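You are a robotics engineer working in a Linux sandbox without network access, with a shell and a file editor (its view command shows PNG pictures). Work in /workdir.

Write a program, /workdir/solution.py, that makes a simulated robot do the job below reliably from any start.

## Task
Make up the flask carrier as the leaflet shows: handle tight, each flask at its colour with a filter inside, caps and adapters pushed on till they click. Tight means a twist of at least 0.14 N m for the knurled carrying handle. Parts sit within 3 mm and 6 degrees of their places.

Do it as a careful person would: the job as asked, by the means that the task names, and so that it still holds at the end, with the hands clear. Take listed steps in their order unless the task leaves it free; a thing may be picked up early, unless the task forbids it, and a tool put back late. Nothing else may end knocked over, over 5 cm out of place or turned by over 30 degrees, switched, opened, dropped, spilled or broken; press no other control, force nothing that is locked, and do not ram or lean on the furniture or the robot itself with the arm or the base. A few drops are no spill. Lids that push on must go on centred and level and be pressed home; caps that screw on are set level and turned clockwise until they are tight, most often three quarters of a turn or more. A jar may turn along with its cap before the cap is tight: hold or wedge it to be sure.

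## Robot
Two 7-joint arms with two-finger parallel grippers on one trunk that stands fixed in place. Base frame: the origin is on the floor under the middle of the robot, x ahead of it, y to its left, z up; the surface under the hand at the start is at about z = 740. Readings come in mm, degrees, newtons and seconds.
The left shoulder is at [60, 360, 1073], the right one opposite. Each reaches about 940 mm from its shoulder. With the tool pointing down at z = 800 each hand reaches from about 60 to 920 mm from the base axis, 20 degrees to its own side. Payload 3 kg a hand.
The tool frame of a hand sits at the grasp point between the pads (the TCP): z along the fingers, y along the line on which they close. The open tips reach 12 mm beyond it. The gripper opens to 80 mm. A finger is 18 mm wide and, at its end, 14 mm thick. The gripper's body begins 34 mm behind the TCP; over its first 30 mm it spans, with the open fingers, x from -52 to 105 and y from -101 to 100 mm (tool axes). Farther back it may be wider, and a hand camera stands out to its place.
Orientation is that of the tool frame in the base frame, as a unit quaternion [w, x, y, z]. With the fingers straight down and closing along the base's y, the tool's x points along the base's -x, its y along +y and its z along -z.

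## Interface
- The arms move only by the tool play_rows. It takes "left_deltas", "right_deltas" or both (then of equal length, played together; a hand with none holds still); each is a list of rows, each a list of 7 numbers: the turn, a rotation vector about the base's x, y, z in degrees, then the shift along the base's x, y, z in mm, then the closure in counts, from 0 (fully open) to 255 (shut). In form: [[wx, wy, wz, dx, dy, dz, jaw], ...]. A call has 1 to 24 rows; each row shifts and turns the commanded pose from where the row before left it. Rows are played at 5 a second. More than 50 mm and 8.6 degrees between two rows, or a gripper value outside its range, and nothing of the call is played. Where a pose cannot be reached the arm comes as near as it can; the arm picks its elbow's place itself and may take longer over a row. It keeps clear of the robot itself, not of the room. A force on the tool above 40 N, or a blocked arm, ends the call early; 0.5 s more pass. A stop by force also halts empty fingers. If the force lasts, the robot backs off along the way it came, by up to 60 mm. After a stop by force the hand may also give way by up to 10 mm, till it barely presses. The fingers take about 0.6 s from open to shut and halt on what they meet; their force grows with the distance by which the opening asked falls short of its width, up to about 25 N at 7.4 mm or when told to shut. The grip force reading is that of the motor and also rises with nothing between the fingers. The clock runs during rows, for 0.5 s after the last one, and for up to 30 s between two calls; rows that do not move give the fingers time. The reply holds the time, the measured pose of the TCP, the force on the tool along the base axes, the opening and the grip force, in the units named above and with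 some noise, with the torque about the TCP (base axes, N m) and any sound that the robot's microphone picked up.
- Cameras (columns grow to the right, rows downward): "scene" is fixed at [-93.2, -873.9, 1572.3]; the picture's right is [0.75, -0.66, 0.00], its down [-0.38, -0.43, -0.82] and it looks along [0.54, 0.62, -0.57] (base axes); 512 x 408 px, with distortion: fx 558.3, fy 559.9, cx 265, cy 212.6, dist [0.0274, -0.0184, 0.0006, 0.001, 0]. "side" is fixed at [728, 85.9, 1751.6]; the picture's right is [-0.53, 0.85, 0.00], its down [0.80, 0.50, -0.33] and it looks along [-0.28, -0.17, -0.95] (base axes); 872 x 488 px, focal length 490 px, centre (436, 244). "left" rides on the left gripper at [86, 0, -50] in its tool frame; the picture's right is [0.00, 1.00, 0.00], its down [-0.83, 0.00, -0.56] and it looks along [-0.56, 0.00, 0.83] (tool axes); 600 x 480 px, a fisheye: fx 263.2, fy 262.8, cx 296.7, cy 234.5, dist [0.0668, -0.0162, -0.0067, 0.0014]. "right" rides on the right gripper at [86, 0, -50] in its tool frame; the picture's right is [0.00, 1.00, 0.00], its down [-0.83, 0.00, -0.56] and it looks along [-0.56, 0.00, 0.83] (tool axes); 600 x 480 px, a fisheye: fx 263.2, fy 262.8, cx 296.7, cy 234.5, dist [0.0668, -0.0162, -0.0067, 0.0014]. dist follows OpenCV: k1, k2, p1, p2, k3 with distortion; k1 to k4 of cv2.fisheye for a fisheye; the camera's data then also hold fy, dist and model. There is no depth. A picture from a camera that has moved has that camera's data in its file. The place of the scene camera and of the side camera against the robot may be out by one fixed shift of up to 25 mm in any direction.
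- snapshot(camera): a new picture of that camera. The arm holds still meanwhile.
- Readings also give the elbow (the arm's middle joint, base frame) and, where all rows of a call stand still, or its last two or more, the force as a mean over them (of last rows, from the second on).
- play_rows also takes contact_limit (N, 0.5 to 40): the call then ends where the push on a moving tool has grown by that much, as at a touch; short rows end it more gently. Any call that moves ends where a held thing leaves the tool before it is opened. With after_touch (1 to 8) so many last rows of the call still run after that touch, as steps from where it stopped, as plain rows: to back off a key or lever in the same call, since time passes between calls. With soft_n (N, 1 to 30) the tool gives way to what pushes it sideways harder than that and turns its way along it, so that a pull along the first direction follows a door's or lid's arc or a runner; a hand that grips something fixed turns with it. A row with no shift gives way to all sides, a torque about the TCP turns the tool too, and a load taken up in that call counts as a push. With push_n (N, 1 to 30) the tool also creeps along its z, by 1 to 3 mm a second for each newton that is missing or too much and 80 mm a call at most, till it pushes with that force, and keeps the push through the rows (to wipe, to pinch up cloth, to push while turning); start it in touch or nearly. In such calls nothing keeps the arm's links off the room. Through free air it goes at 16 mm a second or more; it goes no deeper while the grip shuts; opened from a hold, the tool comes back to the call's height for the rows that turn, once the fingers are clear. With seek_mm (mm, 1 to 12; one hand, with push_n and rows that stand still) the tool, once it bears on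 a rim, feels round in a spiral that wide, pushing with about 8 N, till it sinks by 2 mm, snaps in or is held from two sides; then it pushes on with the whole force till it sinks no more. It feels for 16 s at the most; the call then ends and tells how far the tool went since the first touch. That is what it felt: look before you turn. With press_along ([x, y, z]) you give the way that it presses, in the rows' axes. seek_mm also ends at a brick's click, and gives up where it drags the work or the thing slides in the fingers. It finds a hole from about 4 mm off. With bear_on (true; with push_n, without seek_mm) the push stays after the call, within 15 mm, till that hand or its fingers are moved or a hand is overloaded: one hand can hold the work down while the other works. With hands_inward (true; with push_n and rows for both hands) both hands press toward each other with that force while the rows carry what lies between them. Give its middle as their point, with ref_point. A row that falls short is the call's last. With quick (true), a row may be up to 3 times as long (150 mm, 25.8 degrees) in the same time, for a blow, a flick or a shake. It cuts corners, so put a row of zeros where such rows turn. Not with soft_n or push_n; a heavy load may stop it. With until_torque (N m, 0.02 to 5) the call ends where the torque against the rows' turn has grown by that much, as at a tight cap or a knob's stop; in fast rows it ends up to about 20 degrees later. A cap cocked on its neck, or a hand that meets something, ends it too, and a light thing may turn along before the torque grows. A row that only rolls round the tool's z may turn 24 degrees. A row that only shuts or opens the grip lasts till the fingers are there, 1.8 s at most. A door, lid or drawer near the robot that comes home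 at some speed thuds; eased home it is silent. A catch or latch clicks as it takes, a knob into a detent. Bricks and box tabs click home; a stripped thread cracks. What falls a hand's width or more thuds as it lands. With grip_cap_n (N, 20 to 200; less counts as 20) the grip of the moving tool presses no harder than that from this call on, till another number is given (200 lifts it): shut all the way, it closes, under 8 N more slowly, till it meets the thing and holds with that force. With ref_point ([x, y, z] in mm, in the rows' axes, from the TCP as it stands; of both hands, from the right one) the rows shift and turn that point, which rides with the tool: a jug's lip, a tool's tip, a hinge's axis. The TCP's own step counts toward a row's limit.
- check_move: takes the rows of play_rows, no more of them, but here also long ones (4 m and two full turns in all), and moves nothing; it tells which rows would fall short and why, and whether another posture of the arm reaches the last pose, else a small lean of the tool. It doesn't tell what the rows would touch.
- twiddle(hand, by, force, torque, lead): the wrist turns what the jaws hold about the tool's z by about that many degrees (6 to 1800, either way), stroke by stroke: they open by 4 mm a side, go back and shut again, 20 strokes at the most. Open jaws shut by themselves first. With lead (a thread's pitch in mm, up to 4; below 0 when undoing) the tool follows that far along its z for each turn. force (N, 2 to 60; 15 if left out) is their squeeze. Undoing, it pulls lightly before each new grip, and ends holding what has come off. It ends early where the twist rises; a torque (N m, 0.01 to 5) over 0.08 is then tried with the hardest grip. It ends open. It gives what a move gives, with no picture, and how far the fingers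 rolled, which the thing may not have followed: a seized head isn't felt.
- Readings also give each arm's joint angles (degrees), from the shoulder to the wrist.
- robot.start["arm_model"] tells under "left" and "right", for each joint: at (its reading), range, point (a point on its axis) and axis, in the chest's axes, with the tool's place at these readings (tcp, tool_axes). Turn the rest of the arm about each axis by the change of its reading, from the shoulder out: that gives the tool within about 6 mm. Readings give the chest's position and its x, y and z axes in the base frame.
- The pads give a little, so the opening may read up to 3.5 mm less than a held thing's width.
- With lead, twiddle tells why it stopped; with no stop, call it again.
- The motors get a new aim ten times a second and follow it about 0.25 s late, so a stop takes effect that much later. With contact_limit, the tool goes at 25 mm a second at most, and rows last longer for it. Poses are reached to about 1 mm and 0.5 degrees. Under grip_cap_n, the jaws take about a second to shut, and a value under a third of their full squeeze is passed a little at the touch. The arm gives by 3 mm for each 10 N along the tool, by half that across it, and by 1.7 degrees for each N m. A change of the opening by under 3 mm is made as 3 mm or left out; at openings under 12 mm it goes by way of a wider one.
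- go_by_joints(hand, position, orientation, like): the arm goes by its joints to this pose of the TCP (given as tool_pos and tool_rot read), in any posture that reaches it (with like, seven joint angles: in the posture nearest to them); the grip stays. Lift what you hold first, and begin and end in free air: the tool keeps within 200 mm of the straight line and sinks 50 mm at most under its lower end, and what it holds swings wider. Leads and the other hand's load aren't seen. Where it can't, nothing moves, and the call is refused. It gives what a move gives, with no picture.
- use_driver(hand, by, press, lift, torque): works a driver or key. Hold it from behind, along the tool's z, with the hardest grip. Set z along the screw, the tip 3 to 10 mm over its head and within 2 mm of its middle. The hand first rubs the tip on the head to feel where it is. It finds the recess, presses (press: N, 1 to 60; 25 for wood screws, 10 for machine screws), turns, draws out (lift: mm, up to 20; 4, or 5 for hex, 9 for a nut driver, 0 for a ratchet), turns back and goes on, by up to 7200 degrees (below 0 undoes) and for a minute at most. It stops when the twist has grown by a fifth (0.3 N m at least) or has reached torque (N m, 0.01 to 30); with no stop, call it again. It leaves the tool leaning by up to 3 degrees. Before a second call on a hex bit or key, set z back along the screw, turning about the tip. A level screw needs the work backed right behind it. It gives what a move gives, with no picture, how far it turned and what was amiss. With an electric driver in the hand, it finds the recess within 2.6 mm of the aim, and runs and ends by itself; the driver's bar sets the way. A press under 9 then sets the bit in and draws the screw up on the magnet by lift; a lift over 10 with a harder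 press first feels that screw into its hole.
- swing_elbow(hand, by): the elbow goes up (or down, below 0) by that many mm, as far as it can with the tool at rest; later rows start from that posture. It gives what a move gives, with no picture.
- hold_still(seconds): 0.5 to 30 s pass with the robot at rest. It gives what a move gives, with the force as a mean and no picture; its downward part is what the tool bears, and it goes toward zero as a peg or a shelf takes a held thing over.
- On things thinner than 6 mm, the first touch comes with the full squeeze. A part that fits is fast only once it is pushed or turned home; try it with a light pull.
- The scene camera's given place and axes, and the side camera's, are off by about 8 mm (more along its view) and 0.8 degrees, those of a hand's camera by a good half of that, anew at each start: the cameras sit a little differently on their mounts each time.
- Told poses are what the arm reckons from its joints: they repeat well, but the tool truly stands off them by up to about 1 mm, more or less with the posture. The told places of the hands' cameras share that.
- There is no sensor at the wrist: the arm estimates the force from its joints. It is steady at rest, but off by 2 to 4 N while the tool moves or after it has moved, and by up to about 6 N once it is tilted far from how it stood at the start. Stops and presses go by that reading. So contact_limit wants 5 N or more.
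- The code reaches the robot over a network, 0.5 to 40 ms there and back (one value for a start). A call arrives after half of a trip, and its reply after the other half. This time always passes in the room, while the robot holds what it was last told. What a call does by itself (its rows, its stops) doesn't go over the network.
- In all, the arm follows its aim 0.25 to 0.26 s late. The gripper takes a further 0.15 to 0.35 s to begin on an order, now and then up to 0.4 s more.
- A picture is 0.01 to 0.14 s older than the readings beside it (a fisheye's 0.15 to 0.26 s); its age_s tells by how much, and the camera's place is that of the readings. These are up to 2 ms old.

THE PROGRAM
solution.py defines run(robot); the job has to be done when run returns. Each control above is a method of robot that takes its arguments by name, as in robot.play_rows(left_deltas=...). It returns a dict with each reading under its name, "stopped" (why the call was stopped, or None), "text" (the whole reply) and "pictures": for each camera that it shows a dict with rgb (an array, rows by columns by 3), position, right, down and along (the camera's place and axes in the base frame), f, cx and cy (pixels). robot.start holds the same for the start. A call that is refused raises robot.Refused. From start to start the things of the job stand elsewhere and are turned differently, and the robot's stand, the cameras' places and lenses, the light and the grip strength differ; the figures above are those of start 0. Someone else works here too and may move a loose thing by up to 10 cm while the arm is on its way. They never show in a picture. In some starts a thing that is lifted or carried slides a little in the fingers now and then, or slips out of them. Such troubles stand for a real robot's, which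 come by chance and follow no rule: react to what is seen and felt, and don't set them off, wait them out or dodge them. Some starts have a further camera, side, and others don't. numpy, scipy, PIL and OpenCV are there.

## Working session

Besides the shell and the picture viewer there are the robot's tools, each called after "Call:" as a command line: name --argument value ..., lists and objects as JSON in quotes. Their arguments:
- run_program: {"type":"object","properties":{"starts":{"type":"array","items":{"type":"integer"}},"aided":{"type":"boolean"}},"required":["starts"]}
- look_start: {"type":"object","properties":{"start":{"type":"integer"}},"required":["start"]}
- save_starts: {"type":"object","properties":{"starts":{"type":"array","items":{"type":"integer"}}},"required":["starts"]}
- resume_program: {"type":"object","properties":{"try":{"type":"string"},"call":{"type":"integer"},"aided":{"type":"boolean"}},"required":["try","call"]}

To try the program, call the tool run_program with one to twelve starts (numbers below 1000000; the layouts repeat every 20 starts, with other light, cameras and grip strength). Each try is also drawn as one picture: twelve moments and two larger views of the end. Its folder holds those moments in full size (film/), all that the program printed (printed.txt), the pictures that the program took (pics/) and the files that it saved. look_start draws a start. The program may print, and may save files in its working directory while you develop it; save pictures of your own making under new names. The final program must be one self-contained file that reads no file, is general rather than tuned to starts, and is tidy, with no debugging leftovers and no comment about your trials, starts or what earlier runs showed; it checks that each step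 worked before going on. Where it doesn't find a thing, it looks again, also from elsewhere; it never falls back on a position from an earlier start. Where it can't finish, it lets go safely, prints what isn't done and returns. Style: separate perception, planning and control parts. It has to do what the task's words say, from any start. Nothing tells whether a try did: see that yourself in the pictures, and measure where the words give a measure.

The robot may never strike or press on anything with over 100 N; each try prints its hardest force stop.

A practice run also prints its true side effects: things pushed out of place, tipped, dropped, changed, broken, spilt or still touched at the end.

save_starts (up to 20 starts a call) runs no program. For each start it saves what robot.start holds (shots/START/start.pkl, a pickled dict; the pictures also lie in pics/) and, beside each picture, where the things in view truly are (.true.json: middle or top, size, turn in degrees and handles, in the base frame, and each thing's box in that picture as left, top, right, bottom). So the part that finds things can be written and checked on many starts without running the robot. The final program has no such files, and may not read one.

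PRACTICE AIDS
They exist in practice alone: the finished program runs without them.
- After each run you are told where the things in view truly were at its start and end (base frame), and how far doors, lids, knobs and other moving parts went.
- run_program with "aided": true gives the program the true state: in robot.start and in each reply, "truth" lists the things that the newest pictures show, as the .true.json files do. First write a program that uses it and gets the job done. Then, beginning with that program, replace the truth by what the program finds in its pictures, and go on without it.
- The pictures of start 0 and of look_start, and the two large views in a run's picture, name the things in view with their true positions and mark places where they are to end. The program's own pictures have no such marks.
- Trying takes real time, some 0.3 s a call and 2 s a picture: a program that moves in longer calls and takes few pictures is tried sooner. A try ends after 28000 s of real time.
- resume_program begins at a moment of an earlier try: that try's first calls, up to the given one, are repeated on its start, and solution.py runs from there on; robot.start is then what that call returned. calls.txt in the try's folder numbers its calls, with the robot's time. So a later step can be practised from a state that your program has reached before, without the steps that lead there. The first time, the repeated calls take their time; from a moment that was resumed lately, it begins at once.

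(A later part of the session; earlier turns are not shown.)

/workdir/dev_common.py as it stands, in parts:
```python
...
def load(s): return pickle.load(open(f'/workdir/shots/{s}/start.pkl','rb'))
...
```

Call:
run_program --starts '[20,21,22,25,26,29,30,31,36,37]' --aided true

```text
start 20: the program ran to its end; ended at 31 s after 23 calls; force stops 0; side effects: none; picture: runs/012_start20/film.png
truly, at the start (base frame, mm): flask carrier middle [567.0, 0.0, 758.0], turned 150.0 degrees; red-taped flask middle [657.0, 290.0, 799.0], turned -93.0 degrees; white filter insert middle [445.0, -219.0, 753.0], turned -90.0 degrees; blue-taped flask middle [591.0, 294.0, 799.0], turned -93.0 degrees; white filter insert middle [445.0, -291.0, 753.0], turned -90.0 degrees; yellow-taped flask middle [652.0, 206.0, 799.0], turned -93.0 degrees; white filter insert middle [505.0, -219.0, 753.0], turned -90.0 degrees; green-taped flask middle [586.0, 210.0, 799.0], turned -93.0 degrees; white filter insert middle [491.0, -339.0, 751.0], turned 56.0 degrees; knurled carrying handle middle [662.0, -255.0, 824.0], turned -90.0 degrees; brown rubber cap middle [453.0, 302.0, 769.0], turned -93.0 degrees; angled steel adapter middle [580.0, -213.0, 790.0], turned -90.0 degrees; brown rubber cap middle [448.0, 218.0, 769.0], turned -93.0 degrees; angled steel adapter middle [580.0, -344.0, 751.0], turned -93.0 degrees; brown rubber cap middle [521.0, 298.0, 769.0], turned -93.0 degrees; angled steel adapter middle [642.0, -213.0, 790.0], turned -90.0 degrees
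truly, at the end (base frame, mm): flask carrier middle [567.0, 0.0, 758.0], turned 150.0 degrees; red-taped flask middle [657.0, 290.0, 799.0], turned -93.0 degrees; white filter insert middle [445.0, -219.0, 753.0], turned -90.0 degrees; blue-taped flask middle [591.0, 294.0, 799.0], turned -93.0 degrees; white filter insert middle [445.0, -291.0, 753.0], turned -90.0 degrees; yellow-taped flask middle [652.0, 206.0, 799.0], turned -93.0 degrees; white filter insert middle [505.0, -219.0, 753.0], turned -90.0 degrees; green-taped flask middle [586.0, 210.0, 799.0], turned -93.0 degrees; white filter insert middle [491.0, -339.0, 751.0], turned 56.0 degrees; knurled carrying handle middle [662.0, -255.0, 824.0], turned -90.0 degrees; brown rubber cap middle [453.0, 302.0, 769.0], turned -93.0 degrees; angled steel adapter middle [580.0, -213.0, 790.0], turned -90.0 degrees; brown rubber cap middle [448.0, 218.0, 769.0], turned -93.0 degrees; angled steel adapter middle [580.0, -344.0, 751.0], turned -93.0 degrees; brown rubber cap middle [521.0, 298.0, 769.0], turned -93.0 degrees; angled steel adapter middle [642.0, -213.0, 790.0], turned -90.0 degrees

start 21: the program ran to its end; ended at 32 s after 23 calls; force stops 0; side effects: none; picture: runs/012_start21/film.png
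truly, at the start (base frame, mm): flask carrier middle [542.0, -44.0, 758.0], turned 0.0 degrees; red-taped flask middle [662.0, 167.0, 799.0], turned -93.0 degrees; white filter insert middle [445.0, -319.0, 753.0], turned -90.0 degrees; blue-taped flask middle [596.0, 171.0, 799.0], turned -93.0 degrees; white filter insert middle [445.0, -391.0, 753.0], turned -90.0 degrees; yellow-taped flask middle [657.0, 84.0, 799.0], turned -93.0 degrees; white filter insert middle [681.0, -268.0, 750.0], turned -111.0 degrees; green-taped flask middle [591.0, 88.0, 799.0], turned -93.0 degrees; white filter insert middle [514.0, -326.0, 753.0], turned -174.0 degrees; knurled carrying handle middle [662.0, -355.0, 824.0], turned -90.0 degrees; brown rubber cap middle [458.0, 180.0, 769.0], turned -93.0 degrees; angled steel adapter middle [604.0, -264.0, 751.0], turned 88.0 degrees; brown rubber cap middle [451.0, 113.0, 769.0], turned 77.0 degrees; angled steel adapter middle [529.0, -401.0, 755.0], turned -134.0 degrees; brown rubber cap middle [524.0, 192.0, 769.0], turned 80.0 degrees; angled steel adapter middle [642.0, -313.0, 790.0], turned -90.0 degrees
truly, at the end (base frame, mm): flask carrier middle [542.0, -44.0, 758.0], turned 0.0 degrees; red-taped flask middle [662.0, 167.0, 799.0], turned -93.0 degrees; white filter insert middle [445.0, -319.0, 753.0], turned -90.0 degrees; blue-taped flask middle [596.0, 171.0, 799.0], turned -93.0 degrees; white filter insert middle [445.0, -391.0, 753.0], turned -90.0 degrees; yellow-taped flask middle [657.0, 84.0, 799.0], turned -93.0 degrees; white filter insert middle [681.0, -268.0, 750.0], turned -111.0 degrees; green-taped flask middle [591.0, 88.0, 799.0], turned -93.0 degrees; white filter insert middle [514.0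, -326.0, 753.0], turned -174.0 degrees; knurled carrying handle middle [662.0, -355.0, 824.0], turned -90.0 degrees; brown rubber cap middle [458.0, 180.0, 769.0], turned -93.0 degrees; angled steel adapter middle [604.0, -264.0, 751.0], turned 88.0 degrees; brown rubber cap middle [451.0, 113.0, 769.0], turned 77.0 degrees; angled steel adapter middle [529.0, -401.0, 755.0], turned -134.0 degrees; brown rubber cap middle [524.0, 192.0, 769.0], turned 80.0 degrees; angled steel adapter middle [642.0, -313.0, 790.0], turned -90.0 degrees

start 22: the program ran to its end; ended at 32 s after 23 calls; force stops 0; side effects: none; picture: runs/012_start22/film.png
truly, at the start (base frame, mm): flask carrier middle [633.0, -36.0, 758.0], turned 28.0 degrees; red-taped flask middle [755.0, 207.0, 799.0], turned -100.0 degrees; white filter insert middle [545.0, -269.0, 753.0], turned -90.0 degrees; blue-taped flask middle [690.0, 219.0, 799.0], turned -100.0 degrees; white filter insert middle [545.0, -340.0, 753.0], turned -90.0 degrees; yellow-taped flask middle [740.0, 125.0, 799.0], turned -100.0 degrees; white filter insert middle [623.0, -239.0, 753.0], turned 100.0 degrees; green-taped flask middle [675.0, 137.0, 799.0], turned -100.0 degrees; white filter insert middle [622.0, -302.0, 753.0], turned -112.0 degrees; knurled carrying handle middle [762.0, -305.0, 824.0], turned -90.0 degrees; brown rubber cap middle [554.0, 244.0, 769.0], turned -100.0 degrees; angled steel adapter middle [722.0, -223.0, 751.0], turned 95.0 degrees; brown rubber cap middle [517.0, 114.0, 767.0], turned 134.0 degrees; angled steel adapter middle [680.0, -347.0, 790.0], turned -90.0 degrees; brown rubber cap middle [625.0, 283.0, 767.0], turned -97.0 degrees; angled steel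 adapter middle [807.0, -239.0, 749.0], turned -160.0 degrees
truly, at the end (base frame, mm): flask carrier middle [633.0, -36.0, 758.0], turned 28.0 degrees; red-taped flask middle [755.0, 207.0, 799.0], turned -100.0 degrees; white filter insert middle [545.0, -269.0, 753.0], turned -90.0 degrees; blue-taped flask middle [690.0, 219.0, 799.0], turned -100.0 degrees; white filter insert middle [545.0, -340.0, 753.0], turned -90.0 degrees; yellow-taped flask middle [740.0, 125.0, 799.0], turned -100.0 degrees; white filter insert middle [623.0, -239.0, 753.0], turned 100.0 degrees; green-taped flask middle [675.0, 137.0, 799.0], turned -100.0 degrees; white filter insert middle [622.0, -302.0, 753.0], turned -112.0 degrees; knurled carrying handle middle [762.0, -305.0, 824.0], turned -90.0 degrees; brown rubber cap middle [554.0, 244.0, 769.0], turned -100.0 degrees; angled steel adapter middle [722.0, -223.0, 751.0], turned 95.0 degrees; brown rubber cap middle [517.0, 114.0, 767.0], turned 134.0 degrees; angled steel adapter middle [680.0, -347.0, 790.0], turned -90.0 degrees; brown rubber cap middle [625.0, 283.0, 767.0], turned -97.0 degrees; angled steel adapter middle [807.0, -239.0, 749.0], turned -160.0 degrees

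start 25: the program ran to its end; ended at 31 s after 23 calls; force stops 0; side effects: none; picture: runs/012_start25/film.png
truly, at the start (base frame, mm): flask carrier middle [662.0, 105.0, 758.0], turned 24.0 degrees; red-taped flask middle [754.0, 337.0, 799.0], turned -88.0 degrees; white filter insert middle [545.0, -169.0, 753.0], turned -90.0 degrees; blue-taped flask middle [688.0, 336.0, 799.0], turned -88.0 degrees; white filter insert middle [545.0, -240.0, 753.0], turned -90.0 degrees; yellow-taped flask middle [757.0, 253.0, 799.0], turned -88.0 degrees; white filter insert middle [598.0, -208.0, 753.0], turned 180.0 degrees; green-taped flask middle [691.0, 252.0, 799.0], turned -88.0 degrees; white filter insert middle [677.0, -289.0, 751.0], turned -30.0 degrees; knurled carrying handle middle [798.0, -188.0, 751.0], turned -19.0 degrees; brown rubber cap middle [550.0, 332.0, 769.0], turned -88.0 degrees; angled steel adapter middle [680.0, -163.0, 790.0], turned -90.0 degrees; brown rubber cap middle [553.0, 248.0, 769.0], turned -88.0 degrees; angled steel adapter middle [680.0, -247.0, 790.0], turned -90.0 degrees; brown rubber cap middle [618.0, 334.0, 769.0], turned -88.0 degrees; angled steel adapter middle [742.0, -163.0, 790.0], turned -90.0 degrees
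truly, at the end (base frame, mm): flask carrier middle [662.0, 105.0, 758.0], turned 24.0 degrees; red-taped flask middle [754.0, 337.0, 799.0], turned -88.0 degrees; white filter insert middle [545.0, -169.0, 753.0], turned -90.0 degrees; blue-taped flask middle [688.0, 336.0, 799.0], turned -88.0 degrees; white filter insert middle [545.0, -240.0, 753.0], turned -90.0 degrees; yellow-taped flask middle [757.0, 253.0, 799.0], turned -88.0 degrees; white filter insert middle [598.0, -208.0, 753.0], turned 180.0 degrees; green-taped flask middle [691.0, 252.0, 799.0], turned -88.0 degrees; white filter insert middle [677.0, -289.0, 751.0], turned -30.0 degrees; knurled carrying handle middle [798.0, -188.0, 751.0], turned -19.0 degrees; brown rubber cap middle [550.0, 332.0, 769.0], turned -88.0 degrees; angled steel adapter middle [680.0, -163.0, 790.0], turned -90.0 degrees; brown rubber cap middle [553.0, 248.0, 769.0], turned -88.0 degrees; angled steel adapter middle [680.0, -247.0, 790.0], turned -90.0 degrees; brown rubber cap middle [618.0, 334.0, 769.0], turned -88.0 degrees; angled steel adapter middle [742.0, -163.0, 790.0], turned -90.0 degrees

start 26: the program ran to its end; ended at 34 s after 23 calls; force stops 0; side effects: none; picture: runs/012_start26/film.png
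truly, at the start (base frame, mm): flask carrier middle [545.0, -63.0, 758.0], turned -153.0 degrees; red-taped flask middle [735.0, 202.0, 793.0], turned -160.0 degrees; white filter insert middle [445.0, -319.0, 753.0], turned -90.0 degrees; blue-taped flask middle [585.0, 183.0, 799.0], turned -90.0 degrees; white filter insert middle [445.0, -391.0, 753.0], turned -90.0 degrees; yellow-taped flask middle [651.0, 99.0, 799.0], turned -90.0 degrees; white filter insert middle [590.0, -439.0, 751.0], turned -60.0 degrees; green-taped flask middle [585.0, 99.0, 799.0], turned -90.0 degrees; white filter insert middle [505.0, -391.0, 753.0], turned -90.0 degrees; knurled carrying handle middle [662.0, -355.0, 824.0], turned -90.0 degrees; brown rubber cap middle [447.0, 183.0, 769.0], turned -90.0 degrees; angled steel adapter middle [555.0, -273.0, 752.0], turned 100.0 degrees; brown rubber cap middle [447.0, 99.0, 769.0], turned -90.0 degrees; angled steel adapter middle [580.0, -397.0, 790.0], turned -90.0 degrees; brown rubber cap middle [515.0, 183.0, 769.0], turned -90.0 degrees; angled steel adapter middle [642.0, -313.0, 790.0], turned -90.0 degrees
truly, at the end (base frame, mm): flask carrier middle [545.0, -63.0, 758.0], turned -153.0 degrees; red-taped flask middle [735.0, 202.0, 793.0], turned -160.0 degrees; white filter insert middle [445.0, -319.0, 753.0], turned -90.0 degrees; blue-taped flask middle [585.0, 183.0, 799.0], turned -90.0 degrees; white filter insert middle [445.0, -391.0, 753.0], turned -90.0 degrees; yellow-taped flask middle [651.0, 99.0, 799.0], turned -90.0 degrees; white filter insert middle [590.0, -439.0, 751.0], turned -60.0 degrees; green-taped flask middle [585.0, 99.0, 799.0], turned -90.0 degrees; white filter insert middle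 [505.0, -391.0, 753.0], turned -90.0 degrees; knurled carrying handle middle [662.0, -355.0, 824.0], turned -90.0 degrees; brown rubber cap middle [447.0, 183.0, 769.0], turned -90.0 degrees; angled steel adapter middle [555.0, -273.0, 752.0], turned 100.0 degrees; brown rubber cap middle [447.0, 99.0, 769.0], turned -90.0 degrees; angled steel adapter middle [580.0, -397.0, 790.0], turned -90.0 degrees; brown rubber cap middle [515.0, 183.0, 769.0], turned -90.0 degrees; angled steel adapter middle [642.0, -313.0, 790.0], turned -90.0 degrees

start 29: the program ran to its end; ended at 32 s after 23 calls; force stops 0; side effects: none; picture: runs/012_start29/film.png
truly, at the start (base frame, mm): flask carrier middle [525.0, -67.0, 758.0], turned 9.0 degrees; red-taped flask middle [652.0, 292.0, 799.0], turned -90.0 degrees; white filter insert middle [438.0, -223.0, 753.0], turned -85.0 degrees; blue-taped flask middle [586.0, 292.0, 799.0], turned -90.0 degrees; white filter insert middle [445.0, -294.0, 753.0], turned -85.0 degrees; yellow-taped flask middle [652.0, 208.0, 799.0], turned -90.0 degrees; white filter insert middle [498.0, -217.0, 753.0], turned -85.0 degrees; green-taped flask middle [586.0, 208.0, 799.0], turned -90.0 degrees; white filter insert middle [511.0, -313.0, 753.0], turned 122.0 degrees; knurled carrying handle middle [658.0, -239.0, 824.0], turned -85.0 degrees; brown rubber cap middle [448.0, 292.0, 769.0], turned -90.0 degrees; angled steel adapter middle [573.0, -204.0, 790.0], turned -85.0 degrees; brown rubber cap middle [429.0, 189.0, 769.0], turned -14.0 degrees; angled steel adapter middle [578.0, -325.0, 753.0], turned -81.0 degrees; brown rubber cap middle [517.0, 348.0, 766.0], turned 56.0 degrees; angled steel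 adapter middle [634.0, -199.0, 790.0], turned -85.0 degrees
truly, at the end (base frame, mm): flask carrier middle [525.0, -67.0, 758.0], turned 9.0 degrees; red-taped flask middle [652.0, 292.0, 799.0], turned -90.0 degrees; white filter insert middle [438.0, -223.0, 753.0], turned -85.0 degrees; blue-taped flask middle [586.0, 292.0, 799.0], turned -90.0 degrees; white filter insert middle [445.0, -294.0, 753.0], turned -85.0 degrees; yellow-taped flask middle [652.0, 208.0, 799.0], turned -90.0 degrees; white filter insert middle [498.0, -217.0, 753.0], turned -85.0 degrees; green-taped flask middle [586.0, 208.0, 799.0], turned -90.0 degrees; white filter insert middle [511.0, -313.0, 753.0], turned 122.0 degrees; knurled carrying handle middle [658.0, -239.0, 824.0], turned -85.0 degrees; brown rubber cap middle [448.0, 292.0, 769.0], turned -90.0 degrees; angled steel adapter middle [573.0, -204.0, 790.0], turned -85.0 degrees; brown rubber cap middle [429.0, 189.0, 769.0], turned -14.0 degrees; angled steel adapter middle [578.0, -325.0, 753.0], turned -81.0 degrees; brown rubber cap middle [517.0, 348.0, 766.0], turned 56.0 degrees; angled steel adapter middle [634.0, -199.0, 790.0], turned -85.0 degrees

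start 30: the program ran to its end; ended at 31 s after 23 calls; force stops 0; side effects: none; picture: runs/012_start30/film.png
truly, at the start (base frame, mm): flask carrier middle [463.0, 44.0, 758.0], turned 143.0 degrees; red-taped flask middle [647.0, 343.0, 793.0], turned -67.0 degrees; white filter insert middle [345.0, -169.0, 753.0], turned -90.0 degrees; blue-taped flask middle [486.0, 342.0, 799.0], turned -90.0 degrees; white filter insert middle [345.0, -241.0, 753.0], turned -90.0 degrees; yellow-taped flask middle [552.0, 258.0, 799.0], turned -90.0 degrees; white filter insert middle [336.0, -293.0, 750.0], turned 104.0 degrees; green-taped flask middle [486.0, 258.0, 799.0], turned -90.0 degrees; white filter insert middle [407.0, -190.0, 753.0], turned 1.0 degrees; knurled carrying handle middle [562.0, -205.0, 824.0], turned -90.0 degrees; brown rubber cap middle [348.0, 376.0, 769.0], turned -114.0 degrees; angled steel adapter middle [480.0, -163.0, 790.0], turned -90.0 degrees; brown rubber cap middle [301.0, 213.0, 766.0], turned 139.0 degrees; angled steel adapter middle [480.0, -247.0, 790.0], turned -90.0 degrees; brown rubber cap middle [422.0, 394.0, 767.0], turned 93.0 degrees; angled steel adapter middle [542.0, -163.0, 790.0], turned -90.0 degrees
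truly, at the end (base frame, mm): flask carrier middle [463.0, 44.0, 758.0], turned 143.0 degrees; red-taped flask middle [647.0, 343.0, 793.0], turned -67.0 degrees; white filter insert middle [345.0, -169.0, 753.0], turned -90.0 degrees; blue-taped flask middle [486.0, 342.0, 799.0], turned -90.0 degrees; white filter insert middle [345.0, -241.0, 753.0], turned -90.0 degrees; yellow-taped flask middle [552.0, 258.0, 799.0], turned -90.0 degrees; white filter insert middle [336.0, -293.0, 750.0], turned 104.0 degrees; green-taped flask middle [486.0, 258.0, 799.0], turned -90.0 degrees; white filter insert middle [407.0, -190.0, 753.0], turned 1.0 degrees; knurled carrying handle middle [562.0, -205.0, 824.0], turned -90.0 degrees; brown rubber cap middle [348.0, 376.0, 769.0], turned -114.0 degrees; angled steel adapter middle [480.0, -163.0, 790.0], turned -90.0 degrees; brown rubber cap middle [301.0, 213.0, 766.0], turned 139.0 degrees; angled steel adapter middle [480.0, -247.0, 790.0], turned -90.0 degrees; brown rubber cap middle [422.0, 394.0, 767.0], turned 93.0 degrees; angled steel adapter middle [542.0, -163.0, 790.0], turned -90.0 degrees

start 31: the program ran to its end; ended at 33 s after 23 calls; force stops 0; side effects: none; picture: runs/012_start31/film.png
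truly, at the start (base frame, mm): flask carrier middle [548.0, -69.0, 758.0], turned 143.0 degrees; red-taped flask middle [740.0, 194.0, 793.0], turned 127.0 degrees; white filter insert middle [442.0, -331.0, 753.0], turned -90.0 degrees; blue-taped flask middle [586.0, 192.0, 799.0], turned -90.0 degrees; white filter insert middle [441.0, -403.0, 753.0], turned -90.0 degrees; yellow-taped flask middle [652.0, 108.0, 799.0], turned -90.0 degrees; white filter insert middle [502.0, -332.0, 753.0], turned -90.0 degrees; green-taped flask middle [586.0, 108.0, 799.0], turned -90.0 degrees; white filter insert middle [513.0, -421.0, 753.0], turned -104.0 degrees; knurled carrying handle middle [659.0, -369.0, 824.0], turned -90.0 degrees; brown rubber cap middle [448.0, 192.0, 769.0], turned -90.0 degrees; angled steel adapter middle [637.0, -242.0, 749.0], turned 136.0 degrees; brown rubber cap middle [417.0, 97.0, 769.0], turned -167.0 degrees; angled steel adapter middle [577.0, -410.0, 790.0], turned -90.0 degrees; brown rubber cap middle [516.0, 192.0, 769.0], turned -90.0 degrees; angled steel adapter middle [682.0, -284.0, 749.0], turned 70.0 degrees
truly, at the end (base frame, mm): flask carrier middle [548.0, -69.0, 758.0], turned 143.0 degrees; red-taped flask middle [740.0, 194.0, 793.0], turned 127.0 degrees; white filter insert middle [442.0, -331.0, 753.0], turned -90.0 degrees; blue-taped flask middle [586.0, 192.0, 799.0], turned -90.0 degrees; white filter insert middle [441.0, -403.0, 753.0], turned -90.0 degrees; yellow-taped flask middle [652.0, 108.0, 799.0], turned -90.0 degrees; white filter insert middle [502.0, -332.0, 753.0], turned -90.0 degrees; green-taped flask middle [586.0, 108.0, 799.0], turned -90.0 degrees; white filter insert middle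 [513.0, -421.0, 753.0], turned -104.0 degrees; knurled carrying handle middle [659.0, -369.0, 824.0], turned -90.0 degrees; brown rubber cap middle [448.0, 192.0, 769.0], turned -90.0 degrees; angled steel adapter middle [637.0, -242.0, 749.0], turned 136.0 degrees; brown rubber cap middle [417.0, 97.0, 769.0], turned -167.0 degrees; angled steel adapter middle [577.0, -410.0, 790.0], turned -90.0 degrees; brown rubber cap middle [516.0, 192.0, 769.0], turned -90.0 degrees; angled steel adapter middle [682.0, -284.0, 749.0], turned 70.0 degrees

start 36: the program ran to its end; ended at 32 s after 23 calls; force stops 0; side effects: none; picture: runs/012_start36/film.png
truly, at the start (base frame, mm): flask carrier middle [581.0, -36.0, 758.0], turned 90.0 degrees; red-taped flask middle [702.0, 242.0, 799.0], turned -90.0 degrees; white filter insert middle [495.0, -269.0, 753.0], turned -90.0 degrees; blue-taped flask middle [636.0, 242.0, 799.0], turned -90.0 degrees; white filter insert middle [495.0, -341.0, 753.0], turned -90.0 degrees; yellow-taped flask middle [702.0, 158.0, 799.0], turned -90.0 degrees; white filter insert middle [564.0, -313.0, 753.0], turned -64.0 degrees; green-taped flask middle [636.0, 158.0, 799.0], turned -90.0 degrees; white filter insert middle [631.0, -391.0, 750.0], turned 92.0 degrees; knurled carrying handle middle [712.0, -305.0, 824.0], turned -90.0 degrees; brown rubber cap middle [498.0, 242.0, 769.0], turned -90.0 degrees; angled steel adapter middle [608.0, -222.0, 753.0], turned 105.0 degrees; brown rubber cap middle [479.0, 134.0, 769.0], turned 161.0 degrees; angled steel adapter middle [630.0, -347.0, 790.0], turned -90.0 degrees; brown rubber cap middle [566.0, 242.0, 769.0], turned -90.0 degrees; angled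 steel adapter middle [711.0, -239.0, 752.0], turned 46.0 degrees
truly, at the end (base frame, mm): flask carrier middle [581.0, -36.0, 758.0], turned 90.0 degrees; red-taped flask middle [702.0, 242.0, 799.0], turned -90.0 degrees; white filter insert middle [495.0, -269.0, 753.0], turned -90.0 degrees; blue-taped flask middle [636.0, 242.0, 799.0], turned -90.0 degrees; white filter insert middle [495.0, -341.0, 753.0], turned -90.0 degrees; yellow-taped flask middle [702.0, 158.0, 799.0], turned -90.0 degrees; white filter insert middle [564.0, -313.0, 753.0], turned -64.0 degrees; green-taped flask middle [636.0, 158.0, 799.0], turned -90.0 degrees; white filter insert middle [631.0, -391.0, 750.0], turned 92.0 degrees; knurled carrying handle middle [712.0, -305.0, 824.0], turned -90.0 degrees; brown rubber cap middle [498.0, 242.0, 769.0], turned -90.0 degrees; angled steel adapter middle [608.0, -222.0, 753.0], turned 105.0 degrees; brown rubber cap middle [479.0, 134.0, 769.0], turned 161.0 degrees; angled steel adapter middle [630.0, -347.0, 790.0], turned -90.0 degrees; brown rubber cap middle [566.0, 242.0, 769.0], turned -90.0 degrees; angled steel adapter middle [711.0, -239.0, 752.0], turned 46.0 degrees

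start 37: the program ran to its end; ended at 31 s after 23 calls; force stops 0; side effects: none; picture: runs/012_start37/film.png
truly, at the start (base frame, mm): flask carrier middle [673.0, 59.0, 758.0], turned -116.0 degrees; red-taped flask middle [838.0, 387.0, 793.0], turned -21.0 degrees; white filter insert middle [529.0, -183.0, 753.0], turned -86.0 degrees; blue-taped flask middle [686.0, 342.0, 799.0], turned -90.0 degrees; white filter insert middle [534.0, -254.0, 753.0], turned -86.0 degrees; yellow-taped flask middle [752.0, 258.0, 799.0], turned -90.0 degrees; white filter insert middle [596.0, -151.0, 753.0], turned -112.0 degrees; green-taped flask middle [686.0, 258.0, 799.0], turned -90.0 degrees; white filter insert middle [607.0, -294.0, 752.0], turned -84.0 degrees; knurled carrying handle middle [748.0, -203.0, 824.0], turned -86.0 degrees; brown rubber cap middle [547.0, 392.0, 767.0], turned 27.0 degrees; angled steel adapter middle [669.0, -126.0, 753.0], turned 106.0 degrees; brown rubber cap middle [548.0, 258.0, 769.0], turned -90.0 degrees; angled steel adapter middle [669.0, -251.0, 790.0], turned -86.0 degrees; brown rubber cap middle [616.0, 342.0, 769.0], turned -90.0 degrees; angled steel adapter middle [725.0, -163.0, 790.0], turned -86.0 degrees
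truly, at the end (base frame, mm): flask carrier middle [673.0, 59.0, 758.0], turned -116.0 degrees; red-taped flask middle [838.0, 387.0, 793.0], turned -21.0 degrees; white filter insert middle [529.0, -183.0, 753.0], turned -86.0 degrees; blue-taped flask middle [686.0, 342.0, 799.0], turned -90.0 degrees; white filter insert middle [534.0, -254.0, 753.0], turned -86.0 degrees; yellow-taped flask middle [752.0, 258.0, 799.0], turned -90.0 degrees; white filter insert middle [596.0, -151.0, 753.0], turned -112.0 degrees; green-taped flask middle [686.0, 258.0, 799.0], turned -90.0 degrees; white filter insert middle [607.0, -294.0, 752.0], turned -84.0 degrees; knurled carrying handle middle [748.0, -203.0, 824.0], turned -86.0 degrees; brown rubber cap middle [547.0, 392.0, 767.0], turned 27.0 degrees; angled steel adapter middle [669.0, -126.0, 753.0], turned 106.0 degrees; brown rubber cap middle [548.0, 258.0, 769.0], turned -90.0 degrees; angled steel adapter middle [669.0, -251.0, 790.0], turned -86.0 degrees; brown rubber cap middle [616.0, 342.0, 769.0], turned -90.0 degrees; angled steel adapter middle [725.0, -163.0, 790.0], turned -86.0 degrees
```

```bash
cd /workdir; ls -lt --time-style=full-iso runs/*/shots.pkl | head -10
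```

```text
-rw-r--r-- 1 agent agent  8674938 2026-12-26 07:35:30.339238559 +0000 runs/012_start36/shots.pkl
-rw-r--r-- 1 agent agent  8674940 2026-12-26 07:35:26.407238393 +0000 runs/012_start25/shots.pkl
-rw-r--r-- 1 agent agent  8674942 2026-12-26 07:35:00.563237303 +0000 runs/012_start37/shots.pkl
-rw-r--r-- 1 agent agent  8674936 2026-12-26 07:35:00.455462501 +0000 runs/012_start26/shots.pkl
-rw-r--r-- 1 agent agent  8674931 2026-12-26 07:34:59.175237245 +0000 runs/012_start30/shots.pkl
-rw-r--r-- 1 agent agent  8674938 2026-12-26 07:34:57.639237180 +0000 runs/012_start22/shots.pkl
-rw-r--r-- 1 agent agent  8674933 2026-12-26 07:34:22.675235705 +0000 runs/012_start29/shots.pkl
-rw-r--r-- 1 agent agent  8674931 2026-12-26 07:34:18.235235518 +0000 runs/012_start21/shots.pkl
-rw-r--r-- 1 agent agent  8674929 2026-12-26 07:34:17.940101622 +0000 runs/012_start20/shots.pkl
-rw-r--r-- 1 agent agent  8674947 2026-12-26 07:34:15.687235411 +0000 runs/012_start31/shots.pkl
```

```bash
cd /workdir; ls; cat dev_common.py; cat xlib.py
```

```text
dev_common.py
explore1.py
pics
runs
shots
solution.py
start0
v
xlib.py
import pickle, json, glob, numpy as np, cv2
def load(s): return pickle.load(open(f'/workdir/shots/{s}/start.pkl','rb'))
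def truth(s):
    out={}
    for f in glob.glob(f'/workdir/shots/{s}/pics/*.true.json'):
        for t in json.load(open(f))['things']:
            out[(t['name'],tuple(t['centre']))]=t
    return sorted(out.values(),key=lambda t:t['name'])
def rays(p,uv):
    uv=np.asarray(uv,float).reshape(-1,1,2)
    K=np.array([[p['f'],0,p['cx']],[0,p.get('fy',p['f']),p['cy']],[0,0,1]])
    if p.get('model')=='fisheye': n=cv2.fisheye.undistortPoints(uv,K,np.array(p['dist'],float))
    else: n=cv2.undistortPoints(uv,K,np.array(p.get('dist',[0]*5),float))
    n=n.reshape(-1,2); d=n[:,:1]*p['right']+n[:,1:]*p['down']+p['along']
    return d/np.linalg.norm(d,axis=1,keepdims=True)
def proj(p,P):
    P=np.asarray(P,float); sh=P.shape[:-1]; d=P.reshape(-1,3)-p['position']
    x,y,z=d@p['right'],d@p['down'],d@p['along']
    if p.get('model')=='fisheye':
        r=np.hypot(x,y)+1e-9; t=np.arctan2(r,z); k=p['dist']; t2=t*t
        s=t*(1+t2*(k[0]+t2*(k[1]+t2*(k[2]+t2*k[3]))))/r; a,b=x*s,y*s
    else:
        a,b=x/z,y/z
        if 'dist' in p:
            k=p['dist']; r2=a*a+b*b; s=1+r2*(k[0]+r2*(k[1]+r2*k[4])); a,b=a*s+2*k[2]*a*b+k[3]*(r2+2*a*a),b*s+k[2]*(r2+2*b*b)+2*k[3]*a*b
    return np.stack([a*p['f']+p['cx'],b*p.get('fy',p['f'])+p['cy']],-1).reshape(*sh,2)
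def tri(obs):
    A=np.zeros((3,3));b=np.zeros(3)
    for p,uv in obs:
        d=rays(p,uv)[0];M=np.eye(3)-np.outer(d,d);A+=M;b+=M@p['position']
    return np.linalg.solve(A,b)
def ortho(p,o,ex,ey,w,h,res):
    u,v=np.meshgrid(np.arange(0,w,res),np.arange(0,h,res))
    uv=proj(p,np.array(o)+u[...,None]*np.array(ex)+v[...,None]*np.array(ey)).astype(np.float32)
    return cv2.remap(np.ascontiguousarray(p['rgb'][:,:,::-1]),uv[...,0],uv[...,1],cv2.INTER_CUBIC)
def shots(run): return {s[0]:s for s in pickle.load(open(glob.glob(f'/workdir/runs/{run}*')[0]+'/shots.pkl','rb'))}
def label(im,t):
    im=np.ascontiguousarray(im); cv2.putText(im,str(t),(4,16),0,.55,(0,255,255),1,cv2.LINE_AA); return im
def grid(ims,n):
    h=max(i.shape[0] for i in ims); w=max(i.shape[1] for i in ims)
    ims=[cv2.copyMakeBorder(i,0,h-i.shape[0],0,w-i.shape[1],cv2.BORDER_CONSTANT) for i in ims]
    while len(ims)%n: ims.append(np.zeros_like(ims[0]))
    return np.vstack([np.hstack(ims[i:i+n]) for i in range(0,len(ims),n)])
def plot(im,o,ex,ey,res,step=10):
    im=im.copy()
    for k in np.arange(0,im.shape[1]*res,step):
        cv2.line(im,(int(k/res),0),(int(k/res),6),(0,255,255),1); cv2.putText(im,str(int(o[0]+ex*k)),(int(k/res)-8,18),0,.33,(0,255,255),1)
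    for k in np.arange(0,im.shape[0]*res,step):
        cv2.line(im,(0,int(k/res)),(6,int(k/res)),(0,255,255),1); cv2.putText(im,str(int(o[1]+ey*k)),(8,int(k/res)+3),0,.33,(0,255,255),1)
    return im
import numpy as np, pickle, time, cv2
from scipy.spatial.transform import Rotation as Rot
DOWN=np.diag([-1.,1.,-1.])
def rz(a): return Rot.from_euler('z',a,degrees=True).as_matrix()
def ry(a): return Rot.from_euler('y',a,degrees=True).as_matrix()
def rx(a): return Rot.from_euler('x',a,degrees=True).as_matrix()
def q2R(q): return Rot.from_quat([q[1],q[2],q[3],q[0]]).as_matrix()
CAM=np.array([86.,0,-50])
class X:
    def __init__(s,robot):
        s.r=robot; s.st=robot.start; s.jaw={'left':0,'right':0}; s.n=0; s.shots=[]
    def pose(s,h): return np.array(s.st[h+'_tool_pos']),q2R(s.st[h+'_tool_rot'])
    def play(s,h,rows,**k):
        s.st=s.r.play_rows(**{h+'_deltas':[[float(v) for v in r] for r in rows]},**k); return s.st
    def move(s,h,p=None,R=None,jaw=None,step=45,astep=8,hold=0,**k):
        p0,R0=s.pose(h)
        p=p0 if p is None else np.array(p,float); R=R0 if R is None else R
        if jaw is not None: s.jaw[h]=jaw
        w=Rot.from_matrix(R@R0.T).as_rotvec(degrees=True); d=p-p0
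        n=max(1,int(np.ceil(max(np.linalg.norm(d)/step,np.linalg.norm(w)/astep))))
        rows=[[*(w/n),*(d/n),s.jaw[h]]]*n+[[0]*6+[s.jaw[h]]]*hold
        for i in range(0,len(rows),24):
            s.play(h,rows[i:i+24],**k)
            if s.st['stopped']: break
        return s.st
    def show(s,h,tag=''):
        t=s.st; p,R=s.pose(h)
        print(tag,'t',t['time'],'p',t[h+'_tool_pos'],'eul',np.round(Rot.from_matrix(R@DOWN.T).as_euler('xyz',degrees=True),1),'F',t[h+'_wrist_force'],'T',t[h+'_torque'],'w',t[h+'_gripper_width'],t[h+'_finger_force'],'stop',t['stopped'],[ (k,t[k]) for k in t if 'sound' in k])
    def snap(s,c,name):
        r=s.r.snapshot(camera=c); s.last=r
        pic=r['pictures'][c]
        s.shots.append((name,c,pic,{k:v for k,v in r.items() if k!='pictures'}))
        return pic
    def save(s): pickle.dump(s.shots,open('shots.pkl','wb'))
    def aim(s,h,target,dist,yaw=0,pitch=0):
        R=rz(yaw)@ry(-pitch)@DOWN
        al=R@np.array([-.56,0,.83]); c=np.array(target)-al*dist
        s.move(h,c-R@CAM,R,hold=1)
    def things(s,name):
        return [t for t in s.st['truth'] if name in t['name']]
    def extra(s):
        std=('time','left_','right_','chest','truth')
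        print('   >>',[l[:400] for l in s.st['text'].split('\n') if not l.startswith(std)],{k:v for k,v in s.st.items() if not k.startswith(std) and k not in('text','pictures','stopped','arm_model')})
    def tr(s,name,cam='side',zmin=800):
        r=s.r.snapshot(camera=cam)
        print('   TRUTH',[(t['name'][:8],t['centre'],t['yaw'],t['tilt']) for t in r['truth'] if any(n in t['name'] for n in name.split(',')) and t['centre'][2]>zmin])
    def grip(s,h,w,**k):
        s.jaw[h]=int(round(255*(1-w/80))); s.play(h,[[0]*6+[s.jaw[h]]]*2,**k)
    def probe(s,h,n,step,fmax,tag=''):
        out=[]
        for i in range(n):
            s.play(h,[[0,0,0,0,0,-step,s.jaw[h]],[0]*6+[s.jaw[h]],[0]*6+[s.jaw[h]]])
            f=s.st[h+'_mean force']; ex=[l for l in s.st['text'].split('\n') if l.startswith(('sound','stopped','heard'))]
            out.append(f"{s.st[h+'_tool_pos'][2]}:{f[2]:.0f}"+(str(ex) if ex else ''))
            if ex: s.extra()
            if f[2]>fmax: break
        print(tag,' '.join(out))
```

```bash
cd /workdir; cat explore1.py; ls runs; python3 -c "
import pickle,json
d=pickle.load(open('shots/0/start.pkl','rb'))
print(d.keys())
print(json.dumps(d['arm_model'],default=str)[:3000])
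for k,p in d['pictures'].items():
    print(k,{a:b for a,b in p.items() if a!='rgb'})
"
```

```text
def run(robot):
    x=X(robot)
    C=np.array(x.things('carrier')[0]['centre'])[:2]
    T={(t['name'],tuple(t['centre'])):t for t in robot.start['truth']}
    x.move('left',[430,430,1080],DOWN)
    for h,s in (('right',-1),('left',1)):
        x.move(h,[520,0,1010],DOWN,hold=1); x.snap(h,h+'0')
        for i,(dx,dy,z,yaw,pitch) in enumerate(((0,70,960,70,0),(-30,250,1000,0,0),(110,290,1000,0,-10),(30,380,980,80,0))):
            x.move(h,[C[0]+dx,C[1]*.8+s*dy,z],rz(-s*yaw)@ry(-pitch)@DOWN,hold=1); x.snap(h,f'{h}{i+1}')
        x.move(h,[430,s*430,1080],DOWN)
    x.shots.append(('start',None,None,{k:v for k,v in robot.start.items() if k!='pictures'}))
    x.save()
002_start8
003_start10
004_start0
005_start4
006_start4
007_start4
008_start4
009_start4
010_start4
011_start4
012_start20
012_start21
012_start22
012_start25
012_start26
012_start29
012_start30
012_start31
012_start36
012_start37
dict_keys(['stopped', 'text', 'time', 'left_tool_pos', 'left_tool_rot', 'left_wrist_force', 'left_torque', 'left_gripper_width', 'left_finger_force', 'left_joint angles', 'left_elbow', 'right_tool_pos', 'right_tool_rot', 'right_wrist_force', 'right_torque', 'right_gripper_width', 'right_finger_force', 'right_joint angles', 'right_elbow', 'chest position', 'chest axes', 'pictures', 'arm_model'])
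{"left": {"at": [9.88, -15.78, 8.26, 131.45, 2.49, 64.2, 16.81], "range": [[-164.0, 164.0], [-99.0, 99.0], [-164.0, 164.0], [6.0, 174.0], [-164.0, 164.0], [-33.0, 179.0], [-209.0, 119.0]], "point": [[60.0, 360.0, 0.0], [60.0, 360.0, 0.0], [-24.7, 374.8, 304.1], [50.7, 349.6, 326.3], [415.1, 236.2, 233.3], [415.1, 236.2, 233.3], [499.3, 210.8, 126.3]], "axis": [[0.0, 0.0, -1.0], [0.1716, 0.9852, 0.0], [0.2679, -0.0467, -0.9623], [0.3061, 0.9512, 0.0391], [-0.8621, 0.2595, 0.4353], [0.2882, 0.9576, -0.0001], [0.0001, 0.0001, 1.0]], "slides": [false, false, false, false, false, false, false], "tcp": [499.3, 210.8, 26.3], "tool_axes": [[-1.0, -0.001, 0.0001], [-0.001, 1.0, -0.0001], [-0.0001, -0.0001, -1.0]]}, "right": {"at": [5.55, 4.26, -0.43, 120.74, 0.02, 55.01, 5.08], "range": [[-164.0, 164.0], [-99.0, 99.0], [-164.0, 164.0], [6.0, 174.0], [-164.0, 164.0], [-33.0, 179.0], [-209.0, 119.0]], "point": [[60.0, -360.0, 0.0], [60.0, -360.0, 0.0], [83.3, -357.7, 315.1], [165.3, -350.4, 309.0], [525.7, -318.2, 156.4], [525.7, -318.2, 156.4], [613.4, -310.4, 49.4]], "axis": [[0.0, 0.0, 1.0], [-0.0967, 0.9953, 0.0], [0.0739, 0.0072, 0.9972], [-0.0893, 0.996, -0.0006], [0.816, 0.0728, -0.5735], [-0.0891, 0.996, -0.0002], [0.0, -0.0002, -1.0]], "slides": [false, false, false, false, false, false, false], "tcp": [613.4, -310.4, -50.6], "tool_axes": [[-1.0, -0.0005, 0.0], [-0.0005, 1.0, -0.0002], [0.0, -0.0002, -1.0]]}}
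scene {'position': array([ -93.2, -873.9, 1572.3]), 'right': array([ 0.7529, -0.6582,  0.    ]), 'down': array([-0.3774, -0.4317, -0.8193]), 'along': array([ 0.5392,  0.6168, -0.5734]), 'f': 558.3, 'cx': 265.0, 'cy': 212.6, 'fy': 559.9, 'dist': array([ 0.0274, -0.0184,  0.0006,  0.001 ,  0.    ]), 'model': 'radial', 'age_s': 0.062}
right {'position': array([ 527.1, -310.4, 1073.1]), 'right': array([-5.e-04,  1.e+00,  6.e-04]), 'down': array([8.272e-01, 2.000e-04, 5.619e-01]), 'along': array([ 5.619e-01,  7.000e-04, -8.272e-01]), 'f': 263.2, 'cx': 296.7, 'cy': 234.5, 'fy': 262.8, 'dist': array([ 0.0668, -0.0162, -0.0067,  0.0014]), 'model': 'fisheye', 'age_s': 0.162}
left {'position': array([ 412.3,  210.9, 1149.8]), 'right': array([-8.e-04,  1.e+00,  6.e-04]), 'down': array([8.272e-01, 3.000e-04, 5.619e-01]), 'along': array([ 0.5619,  0.001 , -0.8272]), 'f': 263.2, 'cx': 296.7, 'cy': 234.5, 'fy': 262.8, 'dist': array([ 0.0668, -0.0162, -0.0067,  0.0014]), 'model': 'fisheye', 'age_s': 0.194}
side {'position': array([ 728. ,   85.9, 1751.6]), 'right': array([-0.5306,  0.8476,  0.    ]), 'down': array([ 0.8011,  0.5015, -0.3266]), 'along': array([-0.2769, -0.1733, -0.9452]), 'f': 490.0, 'cx': 436.0, 'cy': 244.0, 'age_s': 0.098}
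```

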